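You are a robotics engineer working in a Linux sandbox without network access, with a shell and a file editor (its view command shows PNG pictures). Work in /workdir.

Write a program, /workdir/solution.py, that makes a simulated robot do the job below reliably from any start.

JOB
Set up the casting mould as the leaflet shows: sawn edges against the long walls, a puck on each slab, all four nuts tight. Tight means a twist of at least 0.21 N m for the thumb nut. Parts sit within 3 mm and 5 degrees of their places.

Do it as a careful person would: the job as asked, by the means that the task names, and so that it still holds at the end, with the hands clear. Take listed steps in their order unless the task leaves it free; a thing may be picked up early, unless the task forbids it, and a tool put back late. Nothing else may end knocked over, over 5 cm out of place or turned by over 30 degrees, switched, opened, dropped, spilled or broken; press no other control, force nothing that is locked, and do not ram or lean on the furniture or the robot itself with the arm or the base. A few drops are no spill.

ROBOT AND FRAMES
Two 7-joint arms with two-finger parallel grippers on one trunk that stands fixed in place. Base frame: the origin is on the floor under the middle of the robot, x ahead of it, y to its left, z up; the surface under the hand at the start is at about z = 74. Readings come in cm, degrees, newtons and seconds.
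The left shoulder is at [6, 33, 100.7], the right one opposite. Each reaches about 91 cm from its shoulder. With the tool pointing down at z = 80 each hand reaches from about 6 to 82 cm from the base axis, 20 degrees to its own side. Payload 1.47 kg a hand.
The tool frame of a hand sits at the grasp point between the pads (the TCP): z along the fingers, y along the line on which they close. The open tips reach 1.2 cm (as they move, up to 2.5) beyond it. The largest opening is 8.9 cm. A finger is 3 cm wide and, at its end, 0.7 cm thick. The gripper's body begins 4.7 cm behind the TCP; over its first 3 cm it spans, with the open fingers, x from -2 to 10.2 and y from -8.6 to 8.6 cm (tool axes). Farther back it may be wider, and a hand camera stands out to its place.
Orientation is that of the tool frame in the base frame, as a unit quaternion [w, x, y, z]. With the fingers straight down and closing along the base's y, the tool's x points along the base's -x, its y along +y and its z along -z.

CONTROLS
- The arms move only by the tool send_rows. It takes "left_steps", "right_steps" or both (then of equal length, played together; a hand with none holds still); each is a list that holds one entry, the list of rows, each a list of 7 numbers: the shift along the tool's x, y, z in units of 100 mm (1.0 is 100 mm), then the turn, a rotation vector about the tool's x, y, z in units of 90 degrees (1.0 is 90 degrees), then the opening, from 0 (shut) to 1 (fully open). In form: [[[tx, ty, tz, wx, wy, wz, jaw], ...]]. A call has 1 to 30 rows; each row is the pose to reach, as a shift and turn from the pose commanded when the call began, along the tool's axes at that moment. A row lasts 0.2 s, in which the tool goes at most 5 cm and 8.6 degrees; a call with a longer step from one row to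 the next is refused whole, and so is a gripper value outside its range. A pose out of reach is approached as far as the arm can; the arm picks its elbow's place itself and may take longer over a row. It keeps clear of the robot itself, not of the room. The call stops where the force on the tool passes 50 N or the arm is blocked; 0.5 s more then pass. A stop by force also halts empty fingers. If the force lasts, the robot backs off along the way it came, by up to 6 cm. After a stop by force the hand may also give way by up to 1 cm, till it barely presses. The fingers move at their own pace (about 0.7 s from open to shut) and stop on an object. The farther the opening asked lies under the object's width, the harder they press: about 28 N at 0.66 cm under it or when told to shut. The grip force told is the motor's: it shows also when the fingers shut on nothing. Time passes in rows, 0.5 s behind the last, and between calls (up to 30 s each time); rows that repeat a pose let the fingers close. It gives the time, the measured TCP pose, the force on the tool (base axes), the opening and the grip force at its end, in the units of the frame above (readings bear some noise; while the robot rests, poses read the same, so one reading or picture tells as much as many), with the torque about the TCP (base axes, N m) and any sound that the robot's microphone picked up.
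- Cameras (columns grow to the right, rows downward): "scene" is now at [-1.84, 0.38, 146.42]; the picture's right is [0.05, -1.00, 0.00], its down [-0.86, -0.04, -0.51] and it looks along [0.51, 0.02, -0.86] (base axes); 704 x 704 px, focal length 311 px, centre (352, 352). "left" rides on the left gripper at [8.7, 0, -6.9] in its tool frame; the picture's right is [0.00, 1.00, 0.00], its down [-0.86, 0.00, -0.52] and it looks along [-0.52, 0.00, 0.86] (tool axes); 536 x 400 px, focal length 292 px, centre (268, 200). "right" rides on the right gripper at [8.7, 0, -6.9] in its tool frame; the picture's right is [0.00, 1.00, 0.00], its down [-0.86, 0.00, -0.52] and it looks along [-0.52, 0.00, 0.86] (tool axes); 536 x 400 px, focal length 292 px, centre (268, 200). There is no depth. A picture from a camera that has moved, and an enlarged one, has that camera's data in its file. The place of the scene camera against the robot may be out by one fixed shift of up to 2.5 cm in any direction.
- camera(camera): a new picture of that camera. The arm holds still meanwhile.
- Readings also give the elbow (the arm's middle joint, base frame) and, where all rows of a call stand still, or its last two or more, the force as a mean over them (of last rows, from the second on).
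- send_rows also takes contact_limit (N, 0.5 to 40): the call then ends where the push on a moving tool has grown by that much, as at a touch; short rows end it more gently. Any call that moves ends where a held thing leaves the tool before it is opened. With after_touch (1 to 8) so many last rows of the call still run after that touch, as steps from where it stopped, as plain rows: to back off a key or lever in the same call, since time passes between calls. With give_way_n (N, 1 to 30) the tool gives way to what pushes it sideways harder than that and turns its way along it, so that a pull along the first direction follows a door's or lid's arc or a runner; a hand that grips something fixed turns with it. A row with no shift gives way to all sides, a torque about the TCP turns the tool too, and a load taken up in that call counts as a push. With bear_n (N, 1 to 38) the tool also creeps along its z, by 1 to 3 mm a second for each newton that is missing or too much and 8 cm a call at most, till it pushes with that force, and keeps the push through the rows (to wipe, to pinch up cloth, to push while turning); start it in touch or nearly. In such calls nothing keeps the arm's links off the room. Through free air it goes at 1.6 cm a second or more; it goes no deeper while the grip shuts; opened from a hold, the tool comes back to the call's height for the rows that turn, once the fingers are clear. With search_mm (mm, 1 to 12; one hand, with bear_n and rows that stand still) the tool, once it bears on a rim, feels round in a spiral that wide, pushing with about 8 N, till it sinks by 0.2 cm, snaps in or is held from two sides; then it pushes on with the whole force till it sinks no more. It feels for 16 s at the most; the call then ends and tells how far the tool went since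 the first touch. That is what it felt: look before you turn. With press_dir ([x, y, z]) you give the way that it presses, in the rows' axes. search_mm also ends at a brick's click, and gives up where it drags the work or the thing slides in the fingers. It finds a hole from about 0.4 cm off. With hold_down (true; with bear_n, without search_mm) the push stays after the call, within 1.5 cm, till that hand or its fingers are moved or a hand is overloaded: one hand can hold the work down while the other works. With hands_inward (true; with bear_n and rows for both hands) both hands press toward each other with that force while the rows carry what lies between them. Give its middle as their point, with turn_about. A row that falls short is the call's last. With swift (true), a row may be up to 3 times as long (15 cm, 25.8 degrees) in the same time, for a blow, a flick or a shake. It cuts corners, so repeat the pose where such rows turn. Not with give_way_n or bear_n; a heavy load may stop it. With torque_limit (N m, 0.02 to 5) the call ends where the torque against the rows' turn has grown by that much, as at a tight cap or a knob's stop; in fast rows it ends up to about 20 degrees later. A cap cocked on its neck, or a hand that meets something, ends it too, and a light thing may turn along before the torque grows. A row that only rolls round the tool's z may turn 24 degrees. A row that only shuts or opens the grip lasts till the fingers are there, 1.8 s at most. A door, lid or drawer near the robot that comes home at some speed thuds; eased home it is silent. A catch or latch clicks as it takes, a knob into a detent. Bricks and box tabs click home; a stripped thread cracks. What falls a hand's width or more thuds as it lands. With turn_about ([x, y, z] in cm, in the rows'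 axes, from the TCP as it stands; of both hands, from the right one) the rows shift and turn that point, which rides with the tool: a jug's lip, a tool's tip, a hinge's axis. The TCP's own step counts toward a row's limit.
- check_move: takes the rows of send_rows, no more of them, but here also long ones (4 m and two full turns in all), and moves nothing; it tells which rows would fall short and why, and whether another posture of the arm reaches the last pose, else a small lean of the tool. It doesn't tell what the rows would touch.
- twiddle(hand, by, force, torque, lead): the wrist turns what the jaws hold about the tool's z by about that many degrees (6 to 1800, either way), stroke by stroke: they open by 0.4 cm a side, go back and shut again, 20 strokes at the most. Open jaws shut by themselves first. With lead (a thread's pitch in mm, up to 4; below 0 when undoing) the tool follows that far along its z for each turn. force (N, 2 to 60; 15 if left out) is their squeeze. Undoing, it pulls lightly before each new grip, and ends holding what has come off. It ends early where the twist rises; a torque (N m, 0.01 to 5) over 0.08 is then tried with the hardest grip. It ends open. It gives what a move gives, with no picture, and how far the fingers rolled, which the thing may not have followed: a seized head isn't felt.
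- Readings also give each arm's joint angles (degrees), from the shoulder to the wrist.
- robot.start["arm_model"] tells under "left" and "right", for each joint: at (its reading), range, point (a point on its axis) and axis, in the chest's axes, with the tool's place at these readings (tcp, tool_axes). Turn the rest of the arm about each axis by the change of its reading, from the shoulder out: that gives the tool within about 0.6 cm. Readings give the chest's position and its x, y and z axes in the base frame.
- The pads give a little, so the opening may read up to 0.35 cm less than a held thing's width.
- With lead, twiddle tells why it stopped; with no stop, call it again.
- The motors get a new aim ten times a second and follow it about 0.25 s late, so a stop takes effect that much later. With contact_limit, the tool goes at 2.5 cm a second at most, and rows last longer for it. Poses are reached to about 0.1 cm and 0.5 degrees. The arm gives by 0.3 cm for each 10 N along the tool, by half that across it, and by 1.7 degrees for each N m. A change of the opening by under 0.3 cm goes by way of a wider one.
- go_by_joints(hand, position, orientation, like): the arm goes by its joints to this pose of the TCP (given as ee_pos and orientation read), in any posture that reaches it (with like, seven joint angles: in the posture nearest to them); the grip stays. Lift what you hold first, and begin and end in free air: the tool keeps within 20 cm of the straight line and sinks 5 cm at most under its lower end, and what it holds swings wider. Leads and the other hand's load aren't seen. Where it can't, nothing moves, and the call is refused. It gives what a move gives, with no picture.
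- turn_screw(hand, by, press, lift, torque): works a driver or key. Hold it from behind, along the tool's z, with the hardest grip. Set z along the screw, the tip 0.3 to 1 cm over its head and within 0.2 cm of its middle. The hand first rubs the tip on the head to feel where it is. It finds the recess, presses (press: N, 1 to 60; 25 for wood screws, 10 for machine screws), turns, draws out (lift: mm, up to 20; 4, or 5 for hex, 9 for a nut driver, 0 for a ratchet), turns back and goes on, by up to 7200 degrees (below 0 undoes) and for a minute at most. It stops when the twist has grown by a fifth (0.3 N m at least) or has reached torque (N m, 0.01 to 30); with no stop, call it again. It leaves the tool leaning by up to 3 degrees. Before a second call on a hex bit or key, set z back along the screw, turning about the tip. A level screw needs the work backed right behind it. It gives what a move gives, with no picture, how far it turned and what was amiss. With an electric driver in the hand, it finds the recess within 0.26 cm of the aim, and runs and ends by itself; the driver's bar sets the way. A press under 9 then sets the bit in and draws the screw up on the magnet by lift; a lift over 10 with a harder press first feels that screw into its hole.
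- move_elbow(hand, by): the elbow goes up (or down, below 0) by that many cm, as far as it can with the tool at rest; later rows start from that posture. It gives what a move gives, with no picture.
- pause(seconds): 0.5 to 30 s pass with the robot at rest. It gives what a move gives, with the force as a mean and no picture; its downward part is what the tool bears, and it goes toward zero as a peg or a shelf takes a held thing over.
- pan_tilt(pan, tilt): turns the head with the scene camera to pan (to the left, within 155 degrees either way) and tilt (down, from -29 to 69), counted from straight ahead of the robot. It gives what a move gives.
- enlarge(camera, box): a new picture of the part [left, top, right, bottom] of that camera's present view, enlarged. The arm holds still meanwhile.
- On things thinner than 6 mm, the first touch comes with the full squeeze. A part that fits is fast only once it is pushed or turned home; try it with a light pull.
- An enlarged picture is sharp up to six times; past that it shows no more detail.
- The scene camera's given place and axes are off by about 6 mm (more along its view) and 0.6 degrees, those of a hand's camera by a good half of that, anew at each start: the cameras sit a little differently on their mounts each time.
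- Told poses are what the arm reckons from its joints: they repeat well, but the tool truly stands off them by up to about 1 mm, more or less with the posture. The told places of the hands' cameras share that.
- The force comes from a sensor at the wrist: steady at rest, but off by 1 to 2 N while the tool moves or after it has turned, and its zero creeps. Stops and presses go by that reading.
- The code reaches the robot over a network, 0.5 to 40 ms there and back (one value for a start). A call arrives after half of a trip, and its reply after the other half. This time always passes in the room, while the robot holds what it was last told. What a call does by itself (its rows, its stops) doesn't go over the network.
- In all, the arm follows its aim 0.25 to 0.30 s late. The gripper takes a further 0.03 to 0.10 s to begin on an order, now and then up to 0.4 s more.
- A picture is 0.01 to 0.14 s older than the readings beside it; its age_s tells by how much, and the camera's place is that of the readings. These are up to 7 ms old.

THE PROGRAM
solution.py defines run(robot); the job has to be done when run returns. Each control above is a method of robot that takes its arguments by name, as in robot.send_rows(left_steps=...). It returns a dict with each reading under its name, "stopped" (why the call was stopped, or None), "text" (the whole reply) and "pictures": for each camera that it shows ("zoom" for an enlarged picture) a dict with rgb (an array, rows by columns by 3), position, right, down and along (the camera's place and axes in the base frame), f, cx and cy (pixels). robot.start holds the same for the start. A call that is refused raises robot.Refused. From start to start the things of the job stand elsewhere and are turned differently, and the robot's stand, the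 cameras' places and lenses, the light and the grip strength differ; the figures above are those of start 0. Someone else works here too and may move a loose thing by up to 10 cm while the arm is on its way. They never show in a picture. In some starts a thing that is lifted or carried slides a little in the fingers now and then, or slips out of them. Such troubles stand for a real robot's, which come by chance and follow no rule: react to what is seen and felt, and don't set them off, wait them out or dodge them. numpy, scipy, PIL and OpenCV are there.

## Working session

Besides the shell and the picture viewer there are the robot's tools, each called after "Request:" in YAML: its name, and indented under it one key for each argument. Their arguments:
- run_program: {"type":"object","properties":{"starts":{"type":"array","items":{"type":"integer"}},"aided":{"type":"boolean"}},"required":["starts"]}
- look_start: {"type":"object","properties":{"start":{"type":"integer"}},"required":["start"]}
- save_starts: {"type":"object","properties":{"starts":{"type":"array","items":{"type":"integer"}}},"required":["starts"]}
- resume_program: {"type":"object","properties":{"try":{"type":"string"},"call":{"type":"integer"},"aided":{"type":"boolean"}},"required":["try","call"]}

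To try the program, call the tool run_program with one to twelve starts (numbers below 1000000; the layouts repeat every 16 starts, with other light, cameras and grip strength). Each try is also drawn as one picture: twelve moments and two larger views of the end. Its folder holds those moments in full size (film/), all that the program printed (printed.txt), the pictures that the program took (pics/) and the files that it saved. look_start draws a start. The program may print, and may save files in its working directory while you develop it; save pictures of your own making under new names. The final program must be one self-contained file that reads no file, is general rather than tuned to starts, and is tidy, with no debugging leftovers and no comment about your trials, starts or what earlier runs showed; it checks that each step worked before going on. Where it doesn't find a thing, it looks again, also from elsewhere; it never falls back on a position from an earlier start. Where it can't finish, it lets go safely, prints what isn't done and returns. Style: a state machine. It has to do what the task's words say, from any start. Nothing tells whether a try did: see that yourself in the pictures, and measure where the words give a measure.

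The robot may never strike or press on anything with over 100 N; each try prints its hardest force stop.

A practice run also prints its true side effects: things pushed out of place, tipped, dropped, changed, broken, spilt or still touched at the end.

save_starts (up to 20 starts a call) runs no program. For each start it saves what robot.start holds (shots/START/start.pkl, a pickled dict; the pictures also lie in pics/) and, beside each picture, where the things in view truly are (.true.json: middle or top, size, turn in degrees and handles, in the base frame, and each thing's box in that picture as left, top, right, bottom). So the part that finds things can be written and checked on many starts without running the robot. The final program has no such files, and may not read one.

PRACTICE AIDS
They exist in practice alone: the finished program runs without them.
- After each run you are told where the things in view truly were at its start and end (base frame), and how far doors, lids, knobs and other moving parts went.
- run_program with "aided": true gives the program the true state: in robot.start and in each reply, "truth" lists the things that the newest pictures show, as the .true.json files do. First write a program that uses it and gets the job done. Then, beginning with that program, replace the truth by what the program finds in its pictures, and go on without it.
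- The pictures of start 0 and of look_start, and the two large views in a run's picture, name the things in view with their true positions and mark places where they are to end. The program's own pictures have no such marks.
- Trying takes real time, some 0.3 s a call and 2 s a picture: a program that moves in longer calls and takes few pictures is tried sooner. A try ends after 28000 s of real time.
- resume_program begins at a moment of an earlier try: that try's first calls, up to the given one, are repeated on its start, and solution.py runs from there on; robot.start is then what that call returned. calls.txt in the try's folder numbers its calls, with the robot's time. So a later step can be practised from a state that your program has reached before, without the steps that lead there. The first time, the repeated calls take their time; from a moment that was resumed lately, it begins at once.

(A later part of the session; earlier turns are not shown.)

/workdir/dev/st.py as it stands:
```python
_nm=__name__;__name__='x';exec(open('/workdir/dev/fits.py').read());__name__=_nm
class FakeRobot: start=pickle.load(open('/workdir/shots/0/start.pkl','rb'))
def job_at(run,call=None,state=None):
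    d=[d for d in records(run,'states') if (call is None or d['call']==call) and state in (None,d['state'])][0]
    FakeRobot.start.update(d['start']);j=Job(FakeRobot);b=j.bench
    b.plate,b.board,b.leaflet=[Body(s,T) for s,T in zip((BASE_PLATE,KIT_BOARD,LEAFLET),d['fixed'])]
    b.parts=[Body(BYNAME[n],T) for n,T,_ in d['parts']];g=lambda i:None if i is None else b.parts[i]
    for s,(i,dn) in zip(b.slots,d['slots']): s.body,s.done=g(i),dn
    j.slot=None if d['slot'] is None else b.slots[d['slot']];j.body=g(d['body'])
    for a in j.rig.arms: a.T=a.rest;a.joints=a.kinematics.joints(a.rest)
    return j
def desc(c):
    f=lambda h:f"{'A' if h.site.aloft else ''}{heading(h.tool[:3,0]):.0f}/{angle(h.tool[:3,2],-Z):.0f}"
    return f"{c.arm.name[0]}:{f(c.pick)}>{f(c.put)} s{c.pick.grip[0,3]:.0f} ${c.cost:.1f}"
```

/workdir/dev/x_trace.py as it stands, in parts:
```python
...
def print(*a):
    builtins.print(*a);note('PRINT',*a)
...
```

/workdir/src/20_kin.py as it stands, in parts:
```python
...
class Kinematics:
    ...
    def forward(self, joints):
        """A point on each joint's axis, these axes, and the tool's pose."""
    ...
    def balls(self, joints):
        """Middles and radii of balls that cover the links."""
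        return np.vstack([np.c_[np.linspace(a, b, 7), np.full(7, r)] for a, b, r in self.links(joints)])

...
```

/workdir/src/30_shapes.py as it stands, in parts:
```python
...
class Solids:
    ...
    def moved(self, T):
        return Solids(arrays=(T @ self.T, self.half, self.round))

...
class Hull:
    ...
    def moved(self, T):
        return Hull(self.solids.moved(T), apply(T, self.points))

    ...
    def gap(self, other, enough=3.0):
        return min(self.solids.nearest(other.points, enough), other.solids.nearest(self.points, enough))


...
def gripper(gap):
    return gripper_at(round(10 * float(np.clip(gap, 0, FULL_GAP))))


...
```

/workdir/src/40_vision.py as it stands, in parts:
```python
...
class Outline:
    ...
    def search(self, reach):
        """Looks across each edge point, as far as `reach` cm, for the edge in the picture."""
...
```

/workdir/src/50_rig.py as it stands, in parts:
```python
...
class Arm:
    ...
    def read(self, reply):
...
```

```bash
cd /workdir && grep -n "STATE \(start_nut\|tighten\)" runs/014_start{4,13}/trace.txt | cut -c1-120; n=$(grep "STATE start_nut" runs/014_start13/trace.txt | head -1 | sed -E 's/#([0-9]+).*/\1/'); W=125 dev/tr 014_start13 $n $((n+28)); echo ...; W=125 dev/tr 014_start13 0 10000 | tail -42
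```

```text
runs/014_start4/trace.txt:772:#520 1026s STATE start_nut far left thumb nut wall 1645 cpu 89
runs/014_start4/trace.txt:786:#531 1049s STATE tighten far left thumb nut wall 1719 cpu 90
runs/014_start13/trace.txt:771:#519 991s STATE start_nut far left thumb nut wall 1517 cpu 96
runs/014_start13/trace.txt:784:#529 1012s STATE tighten far left thumb nut wall 1575 cpu 97
#519 991s > l 3r L15 p [49.13 34.57 79.98] f [0. 0.2 -0.4] t [-0.04 0 0. ] gap 3.18 27.8
#519 991s STATE deliver far left thumb nut wall 1517 cpu 96
#519 991s STATE start_nut far left thumb nut wall 1517 cpu 96
#520 996s > l 20r p [72.44 16.01 86.74] f [-0.5 0.6 0 ] t [-0.1 -0.1 -0.01] gap 3.18 27.6
#521 996s > view 107 left
#521 996s track base plate 16 v [107] 0.78 d [-0.02 0.02 0 0 0 0 ]
#521 996s track thumb nut 1 v [107] 0.87 d [-0.06 -0.01 0.07 -0.06 1.06 0 ]
#522 998s > l 9r L5 p [73.1 18.3 86.15] f [0. 0.1 -0.4] t [-0.02 0 -0.01] gap 3.18 28.1
#523 1001s > l 15r L3 p [73.08 18.3 85.57] f [0.1 -0.4 0.4] t [0.1 0.02 0.02] gap 3.15 27.5 stopped in row 10 (left hand): th
#524 1004s > l 10r {'torque_limit': 0.17} p [73.32 18.52 85.56] f [0. 0.1 1.5] t [-0.03 0 -0.01] gap 3.15 27.6
#525 1005s > l 10r L3 p [73.32 18.52 85.56] f [-0.5 0 -0.4] t [0.03 -0.03 -0.01] gap 3.15 27.7 stopped in row 6 (left hand): 
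#526 1006s > l 3r p [73.32 18.52 85.56] f [-0.1 0 -0.2] t [0.04 -0.01 -0.02] gap 3.15 27.9
#527 1007s > l 2r p [73.32 18.52 85.56] f [-0.1 -0.2 0.1] t [0.04 -0.01 0 ] gap 4.14 0.0
#528 1010s > l 10r p [72.92 20.18 92.31] f [-0.2 0.1 0.3] t [0. -0.03 0.01] gap 4.14 0.1
#529 1012s > l 2r p [72.91 20.19 92.38] f [-0.2 0 0.3] t [0. -0.03 0 ] gap 8.88 0.0
#529 1012s STATE tighten far left thumb nut wall 1575 cpu 97
#530 1015s > l go_by_joints {'hand': 'left'} p [72.25 16.35 91.53] f [-0.1 0.2 0.5] t [-0.05 -0.04 -0.01] gap 8.88 0.1
#531 1017s > l 6r p [72.26 16.35 91.56] f [-0.1 0 0.4] t [-0.01 -0.03 0 ] gap 8.88 0.1
#532 1017s > view 108 left
#532 1017s track base plate 17 v [108] 0.74 d [-0.01 -0.06 0 0 0 0.09]
#532 1017s track thumb nut 1 v [108] 0.94 d [0.01 0.01 0.15 0.09 -0.06 0 ]
#533 1019s > l 6r p [72.76 17.05 88.98] f [0.2 0 0.4] t [-0.01 0 0.02] gap 4.4 0.1
#534 1022s > l 12r L4.0 p [73.15 17.93 85.62] f [-0.3 0.5 0 ] t [-0.06 -0.03 -0.02] gap 4.4 0.0
#535 1024s > l 2r p [73.18 17.89 85.61] f [-0.1 0.3 0.4] t [-0.06 -0.03 -0.02] gap 3.18 11.1
#536 1028s > l 20r {'torque_limit': 0.17} p [73.28 18.63 85.62] f [0. 3.1 -0.5] t [0. 0.08 0.01] gap 3.18 10.9
#537 1029s > l 2r p [73.28 18.55 85.54] f [0. -0.2 -0.4] t [0.01 0.02 -0.01] gap 4.33 0.1
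#538 1032s > l 11r {'swift': True} p [73.18 17.81 85.6 ] f [0.1 0.1 -0.3] t [0. 0.01 -0.01] gap 4.33 0.1
#539 1033s > l 2r p [73.15 17.83 85.6 ] f [-0.8 0.3 0.1] t [0.04 0.04 0 ] gap 3.11 9.1
#540 1038s > l 20r {'torque_limit': 0.17} p [73.28 18.65 85.61] f [-0.3 0.7 2.4] t [-0.01 0 0. ] gap 3.03 7.8
#541 1039s > l 2r p [73.26 18.63 85.51] f [-0.1 0.1 -0.2] t [-0.02 0.01 -0.01] gap 4.4 0.0
#542 1042s > l 11r {'swift': True} p [73.18 17.82 85.53] f [0.2 0.2 -0.1] t [-0.02 0.02 0 ] gap 4.4 0.0
#543 1043s > l 2r p [73.15 17.83 85.53] f [-0.1 0.2 0.1] t [-0.03 0 0. ] gap 3.15 10.4
#544 1048s > l 20r {'torque_limit': 0.17} p [73.28 18.67 85.51] f [-0.9 0.1 -0.2] t [0.01 -0.02 -0.01] gap 3.15 10.5
#545 1049s > l 2r p [73.28 18.67 85.51] f [-0.3 -0.1 -0.3] t [0.01 -0.02 0.01] gap 4.4 0.1
#546 1052s > l 11r {'swift': True} p [73.22 17.83 85.39] f [-0.2 -0.2 0 ] t [0.03 -0.02 0 ] gap 4.4 0.0
#547 1053s > l 2r p [73.17 17.86 85.4 ] f [-1.1 1.9 0.1] t [0.02 -0.02 -0.02] gap 3.18 10.9
...
#607 1183s > l 3r p [73.2 17.83 84.87] f [-1.3 0.1 3.1] t [0.04 -0.06 0.1 ] gap 3.15 27.4
#608 1184s > l 3r p [73.2 17.83 84.87] f [-0.5 0.2 2.5] t [0.02 -0.07 0.09] gap 3.15 27.6
#609 1185s > l 3r p [73.19 17.84 84.86] f [-0.4 0.3 2.4] t [0.03 -0.11 0.06] gap 3.15 27.1
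#610 1186s > l 3r p [73.19 17.85 84.84] f [0.1 -0.3 0.3] t [0. -0.11 0.09] gap 3.11 27.1
#611 1188s > l 3r p [73.19 17.88 84.84] f [-0.4 0.9 0.4] t [-0.01 -0.12 0.06] gap 3.11 26.5
#612 1189s > l 3r p [73.2 17.9 84.85] f [1. 0.9 0.2] t [0.01 -0.01 0.11] gap 3.07 25.4
#613 1190s > l 3r p [73.17 17.88 84.84] f [0. 0.5 0.3] t [-0.03 0.04 0.14] gap 3.03 25.2
#614 1191s > l 3r p [73.17 17.88 84.84] f [0.2 -0.3 0.4] t [0. -0.05 0.15] gap 3.03 25.4
#615 1192s > l 3r p [73.16 17.89 84.84] f [0.8 -0.9 0.2] t [0. -0.19 0.13] gap 3.03 25.5
#616 1193s > l 3r p [73.15 17.9 84.84] f [-1.1 0 0.5] t [-0.04 -0.29 0.11] gap 3.03 25.3
#617 1194s > l 3r p [73.12 17.91 84.84] f [-2.2 1. 1.3] t [-0.04 -0.12 0.19] gap 3.03 24.8
#618 1195s > l 3r p [73.11 17.92 84.84] f [-1.1 0.2 1.6] t [0.05 0.13 0.28] gap 3.03 24.9
#619 1196s > l 3r p [73.12 17.94 84.84] f [1.7 -1.4 0.1] t [0.14 -0.04 0.19] gap 3.03 24.7
#620 1198s > l 3r p [73.11 17.95 84.84] f [1.7 -0.8 0.1] t [0.03 -0.06 0.25] gap 3.03 25.3
#621 1199s > l 3r p [73.1 17.96 84.84] f [1.8 -0.5 0.5] t [-0.06 -0.03 0.31] gap 3.03 25.2
#622 1199s > view 112 left
#622 1199s track base plate 17 v [112] 0.76 d [0. 0 0 0 0 0.02]
#622 1199s track thumb nut 1 v [112] 0.85 d [-0.01 0 -0.01 0.19 -0.32 0 ]
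#623 1201s > l 6r p [73.22 17.83 84.83] f [-0.9 2.1 0.5] t [-0.14 -0.11 -0.04] gap 3.03 25.2
#624 1202s > l 2r p [73.22 17.82 84.82] f [-0.6 2.3 0.4] t [0.02 -0.1 -0.02] gap 3.03 6.8
#625 1203s > l 20r {'torque_limit': 0.17} p [73.08 17.79 84.83] f [-0.9 1.5 -0.2] t [-0.04 0 -0.03] gap 3.11 7.6 stopped in r
#626 1204s > l 2r p [73.08 17.78 84.83] f [0.1 0.1 -0.1] t [-0.01 0.01 0 ] gap 4.37 0.1
#627 1205s > l 4r {'swift': True} p [73.2 17.81 84.84] f [0.1 -0.3 -0.6] t [0.06 0 0. ] gap 4.37 0.1
#628 1206s > l 3r p [73.2 17.82 84.84] f [-0.1 -0.2 -0.5] t [0.04 -0.02 0 ] gap 4.37 0.0
#629 1208s > l 2r p [73.21 17.82 84.84] f [-0.4 0 -0.2] t [0. -0.07 -0.02] gap 3.11 27.7
#630 1209s > l 3r p [73.21 17.81 84.84] f [0.6 -0.5 -0.3] t [0.04 -0.04 0 ] gap 3.11 28.0
#631 1210s > l 3r p [73.21 17.83 84.83] f [0.1 0.5 -0.5] t [-0.06 -0.06 0.07] gap 3.11 27.7
#632 1211s > l 3r p [73.22 17.86 84.83] f [1.4 -0.1 -0.2] t [0.01 -0.01 0.09] gap 3.07 27.9
#633 1212s > l 3r p [73.2 17.86 84.83] f [0.2 -0.1 -0.1] t [0.05 -0.03 0.11] gap 3.07 28.0
#634 1213s > l 3r p [73.19 17.86 84.83] f [-0.6 -0.4 0.5] t [0.06 0.02 0.16] gap 3.07 28.0
#635 1214s > l 3r p [73.18 17.87 84.83] f [1.3 -0.5 -0.1] t [0.04 0.05 0.13] gap 3.07 27.9
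#636 1215s > l 3r p [73.17 17.88 84.83] f [0.5 0 0.2] t [0.02 0.16 0.18] gap 3.07 27.9
#637 1216s > l 3r p [73.16 17.89 84.83] f [-0.2 0.5 0.7] t [0.04 0.19 0.21] gap 3.07 28.1
#638 1218s > l 3r p [73.15 17.9 84.83] f [1.5 -0.7 -0.3] t [0.08 0.1 0.17] gap 3.07 28.3
#639 1219s > l 3r p [73.15 17.91 84.84] f [0.3 -0.1 -0.1] t [0.08 0.2 0.22] gap 3.03 28.0
#640 1220s > l 3r p [73.14 17.93 84.84] f [1.3 -0.7 -0.1] t [-0.06 -0.17 0.19] gap 3.03 27.6
#641 1221s > l 3r p [73.14 17.94 84.84] f [0.5 -0.2 -0.1] t [0.07 -0.01 0.19] gap 3.03 27.7
#642 1222s > l 3r p [73.13 17.95 84.84] f [-0.3 -0.1 0.5] t [0.04 -0.06 0.26] gap 3.03 28.2
#643 1223s > l 3r p [73.12 17.96 84.84] f [1.3 -0.9 0 ] t [0.07 -0.01 0.39] gap 3.03 28.0
#644 1224s > l 2r p [73.12 17.98 84.83] f [0.1 -0.4 -0.2] t [0.05 0 0.02] gap 4.37 0.1
#645 1227s > l 10r p [71.63 16.88 91.6 ] f [0. -0.2 -0.1] t [0.02 -0.01 0 ] gap 4.37 0.0
#646 1228s > l 2r p [71.63 16.88 91.6 ] f [-0.1 -0.1 0.2] t [0. -0.01 0 ] gap 8.88 0.1
```

```bash
cd /workdir && grep -n -B6 -A1 "would meet" runs/014_start0/trace.txt | grep -v "view\|track" | sed -E "s/ z \[[^]]*\]//; s/ f \[[^]]*\] t \[[^]]*\]//; s/ +/ /g" | cut -c1-260 | head -24; sed -n '/def links/,$p' src/20_kin.py
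```

```text
234-#161 334s REFUSED go_by_joints was refused: it found no way there; nothing moved
235-#162 338s > l 18r p [ 34.11 -12. 95.82] gap 8.88 0.1 q [ 41 13 19 103 -4 65 -54]
240:#165 340s > l 6r p [ 34.11 -11.99 95.86] gap 2.95 0.1 q [ 41 13 19 103 -4 65 -54] left hand out of reach, approached as far as the arm can: row 1 (row 1: the arm would meet the other arm; short by 0.8 cm and 0.0 degrees)
241-#165 340s PRINT Trouble: a move fell short
    def links(self, joints):
        """Both ends and the radius of each link down to the gripper."""
        points, _, T = self.forward(joints)
        elbow, wrist, top, flange = *points[3:5], *apply(T, [[0, 0, -25], [0, 0, -15]])
        return [(self.shoulder, elbow, 7.0), (elbow, wrist, 7.0), (wrist, top, 5.5), (top, flange, 4.5)]

    def balls(self, joints):
        """Middles and radii of balls that cover the links."""
        return np.vstack([np.c_[np.linspace(a, b, 7), np.full(7, r)] for a, b, r in self.links(joints)])

    def postures(self, tools):
        """Joint angles (poses x swivels x 7) that reach the poses, and their strain (inf: no way)."""
        tools = np.asarray(tools).reshape(-1, 1, 4, 4)
        z = tools[..., :3, 2]
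        top = tools[..., :3, 3] - WRIST_TO_TCP[2] * z - self.shoulder
        a, b = np.linalg.norm(UPPER_ARM), np.linalg.norm(FOREARM)
        bend_a, bend_b = np.arcsin(UPPER_ARM[0] / a), -np.arcsin(FOREARM[0] / b)
        swivel = self.SWIVELS[None, :, None]
        fore = unit(top) + 0 * swivel
        for _ in range(9):
            offset = unit(fore - z * np.sum(fore * z, -1, keepdims=True))
            wrist = top + WRIST_TO_TCP[0] * offset
            span = np.linalg.norm(wrist, axis=-1, keepdims=True)
            line = wrist / span
            left = unit(np.cross(Z, line))
            out = np.cos(swivel) * np.cross(line, left) + np.sin(swivel) * self.side * left
            at_wrist = np.arccos(np.clip((b * b + span ** 2 - a * a) / (2 * b * span), -1, 1)) + bend_b
            fore = np.cos(at_wrist) * line - np.sin(at_wrist) * out
        settled = np.sum(offset * unit(fore - z * np.sum(fore * z, -1, keepdims=True)), -1) > 0.9995
        at_shoulder = np.arccos(np.clip((a * a + span ** 2 - b * b) / (2 * a * span), -1, 1)) + bend_a
        upper = np.cos(at_shoulder) * line + np.sin(at_shoulder) * out
        hinge = np.cross(out, line)
        R3 = np.stack([np.cross(hinge, upper), hinge, upper], -1)
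        R4 = np.stack([np.cross(hinge, fore), hinge, fore], -1)
        q1, q2, q3 = self.euler(R3)
        q5, q6, q7 = self.euler(np.swapaxes(R4, -1, -2) @ tools[..., :3, :3] @ HALF_TURN)
        behind = np.abs(q1) + np.abs(q3) > 200
        q1, q3 = (np.where(behind, q - 180 * np.sign(q), q) for q in (q1, q3))
        q = np.stack([q1, np.where(behind, -q2, q2), q3, np.degrees(at_shoulder + at_wrist)[..., 0], q5, q6, q7], -1)
        room = np.minimum(q - self.low, self.high - q).min(-1)
        slack = a + b - span[..., 0]
        settled &= np.linalg.norm((self.shoulder + R3 @ UPPER_ARM)[..., :2] - NECK, axis=-1) > NECK_CLEARANCE
        strain = (0.6 * (self.SWIVELS - 0.4) ** 2 + np.clip(1 - room / 35, 0, 1) ** 2 * 3
                  + np.clip(1 - slack / 5, 0, 1) ** 2 * 4 + np.clip(1 - q6 / 40, 0, 1) ** 2 * 4
                  + (q5 / 120) ** 4)
        return q, np.where(settled & (room > 6) & (slack > 0.6) & (q6 > 12) & (span[..., 0] > 20), strain, np.inf)

    def euler(self, R):
        return (self.sense * np.degrees(np.arctan2(R[..., 1, 2], R[..., 0, 2])),
                np.degrees(np.arccos(np.clip(R[..., 2, 2], -1, 1))),
                self.sense * np.degrees(np.arctan2(R[..., 2, 1], -R[..., 2, 0])))

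    def strain(self, tools):
        return self.postures(tools)[1].min(-1)

    def joints(self, tool):
        q, strain = self.postures(tool)
        return q[0, strain[0].argmin()]


def gap_between_balls(a, b):
    return (np.linalg.norm(a[:, None, :3] - b[None, :, :3], axis=2) - a[:, None, 3] - b[None, :, 3]).min()
```

```bash
cd /workdir && dev/sm 014_start0 | head -20;  W=260 dev/tr 014_start0 154 172 q | sed -E "s/ f \[[^]]*\] t \[[^]]*\]//" | cut -c1-200; cat > dev/t40.py <<'E'
exec(open('/workdir/dev/st.py').read())
j=job_at('014_start0',state='hand_over')
L,R=j.rig.arms
import re
ls=[l for l in open('/workdir/runs/014_start0/trace.txt') if re.match(r'#15[0-9] .*> r ',l)]
qr=np.array(re.search(r' q \[(.*?)\]',ls[-1]).group(1).split(),float)
ql=np.array([41,13,19,103,-4,65,-54.])
a,b=L.kinematics.balls(ql),R.kinematics.balls(qr)
D=np.linalg.norm(a[:,None,:3]-b[None,:,:3],axis=2)-a[:,None,3]-b[None,:,3]
i,k=np.unravel_index(D.argmin(),D.shape);print(D.min(),i//7,i%7,k//7,k%7,a[i],b[k])
TL,TR=L.kinematics.forward(ql)[2],R.kinematics.forward(qr)[2]
print(TL.round(2),TR.round(2),gripper(3).moved(TL).gap(gripper(3.3).moved(TR),10))
for nm,T,bb in (('L hand-R links',TL,b),('R hand-L links',TR,a)):
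    P=gripper(3).moved(T).points;print(nm,(np.linalg.norm(P[:,None]-bb[None,:,:3],axis=2)-bb[:,3]).min())
E
python3 dev/t40.py
```

```text
== 014_start0 [surv#7] m95w
#51 84s flwall l:-0/0>-90/0 s0 $0.2 87 95 m89 95 m83 95
#70 149s nlwall l:142/5>-90/0 s0 $0.2 97 94 m92 94 m91 91
#91 193s lswall r:-112/8>180/0 s0 $0.2 94 93 m94 93w m92 95
#117 245s mswall r:0/0>180/0 s0 $0.2 96 87 m88 91w m90 96
#144 296s rswall r:9/0>A65/90 s-4 $3.3 l:A-115/0>0/0 s0 $0.2 96 95 [over] 94w 95
  !!#165 a move fell short [put_#165] 94 [surv#182] m89w 94w 92w 97w 95w
#225 440s rswall r:9/0>A65/90 s-4 $3.3 l:A-115/0>0/0 s0 $0.2 96 95 [over]
  !!#234 stopped in row 3 (right hand): the held thing left the tool; the  [put_#234] [surv#239] m87w 94w 88w 97w 93w
#284 557s rswall r:9/28>A62/90 s-5 $3.5 l:A-90/0>0/0 s0 $0.2 94 95 [over] 98w 96 m90 91w m91 95
#320 657s flyslab r:-0/0>90/5 s0 $1.1 91 95 m81 80 m89 93 [push#343] m86 87
#351 715s frrslab l:180/0>-90/5 s0 $1.1 92 93 m83 93 m84 93 [push#373] m83 83
#381 771s nlrslab r:12/0>-90/0 s0 $1.6 96 95 m86 90 m84 93 [push#403] m76 81
#414 844s nryslab r:-174/15>90/15 s1 $1.6 97 96 m77 90 m79 78 [push#437] m75 79
#445 917s flpuck l:-165/0>0/0 s0 $0.3 93 m86 59v101 65w(0.4)v101 m88 61w(0.3)v103
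  !!#467 the puck has slid too far in the fingers
#154 325s > r 12r L4.0 p [37.81 -49.95 76.92] gap 4.08 0.0 q [25 6 -51 152 11 25 -46]
#155 326s > r 2r p [37.81 -49.95 76.93] gap 3.36 27.4 q [25 6 -51 152 11 25 -46]
#156 326s > view 37 right
#156 326s track short wall 1 v [37] 0.95 d [-0.05 0 0.02 0.08 -0.1 0.07]
#157 327s > r 3r L15 p [37.76 -49.94 78.36] gap 3.36 28.2 q [26 2 -54 152 3 27 -39]
#157 327s STATE deliver right short wall wall 524 cpu 47
#157 327s STATE hand_over right short wall wall 524 cpu 47
#158 333s > r 27r p [34.54 -16.79 87.13] gap 3.36 28.3 q [28 49 -28 99 42 130 -85]
#159 333s REFUSED go_by_joints was refused: it found no way there; nothing moved
#160 334s > l go_by_joints {'hand': 'left'} p [35.99 49.01 101.74] gap 8.88 0.1 q [-4 -36 -24 140 -7 66 -42]
#161 334s REFUSED go_by_joints was refused: it found no way there; nothing moved
#162 338s > l 18r p [34.11 -12. 95.82] gap 8.88 0.1 q [41 13 19 103 -4 65 -54]
#163 338s > view 38 right
#164 338s > view 39 left
#164 338s track short wall 1 v [38, 39] 0.94 d [0.03 0.02 -0.05 0.88 -0.15 0 ]
#164 338s track short wall 1 v [39] 0.95 d [0.07 0 -0.08 0 0.69 -0.02]
#165 340s > l 6r p [34.11 -11.99 95.86] gap 2.95 0.1 q [41 13 19 103 -4 65 -54] left hand out of reach, approached as far as the arm can: row 1 (row 1: the arm would meet the other arm; short by 0.8 c
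#165 340s PRINT Trouble: a move fell short
#165 340s STATE put_back right short wall wall 543 cpu 47
#167 343s > l 2r p [34.11 -11.99 95.86] gap 8.83 0.0 q [41 13 19 103 -4 65 -54]
#168 345s > l go_by_joints {'hand': 'left'} p [36.15 48.89 101.76] gap 8.83 0.1 q [-4 -36 -24 140 -7 66 -42]
#169 348s > l 6r p [35.9 49.12 101.62] gap 8.83 0.0 q [-4 -36 -24 140 -7 66 -42]
#170 348s > r 1r L15 p [34.51 -16.79 87.64] gap 3.36 27.8 q [29 49 -30 99 43 131 -85]
#171 354s > r 27r p [37.73 -49.9 81.75] gap 3.36 28.2 q [26 -9 -55 151 -15 35 -26]
#172 354s > view 40 right
#172 354s track short wall 1 v [40] 0.94 d [-0.07 -0.02 0.05 -0.22 -0.41 0.17]
0.27804532659966696 3 5 1 1 [ 33.97  -12.29  112.479   4.5  ] [ 33.906 -24.064 112.794   7.   ]
[[ -0.43  -0.9   -0.01  33.79]
 [ -0.9    0.43  -0.   -12.31]
 [  0.01   0.01  -1.    95.81]
 [  0.     0.     0.     1.  ]] [[  0.41   0.01  -0.91  34.41]
 [  0.91   0.01   0.41 -16.66]
 [  0.01  -1.    -0.    86.98]
 [  0.     0.     0.     1.  ]] 3.4147624897367854
L hand-R links 0.24887432627321804
R hand-L links 14.272258046865907
```

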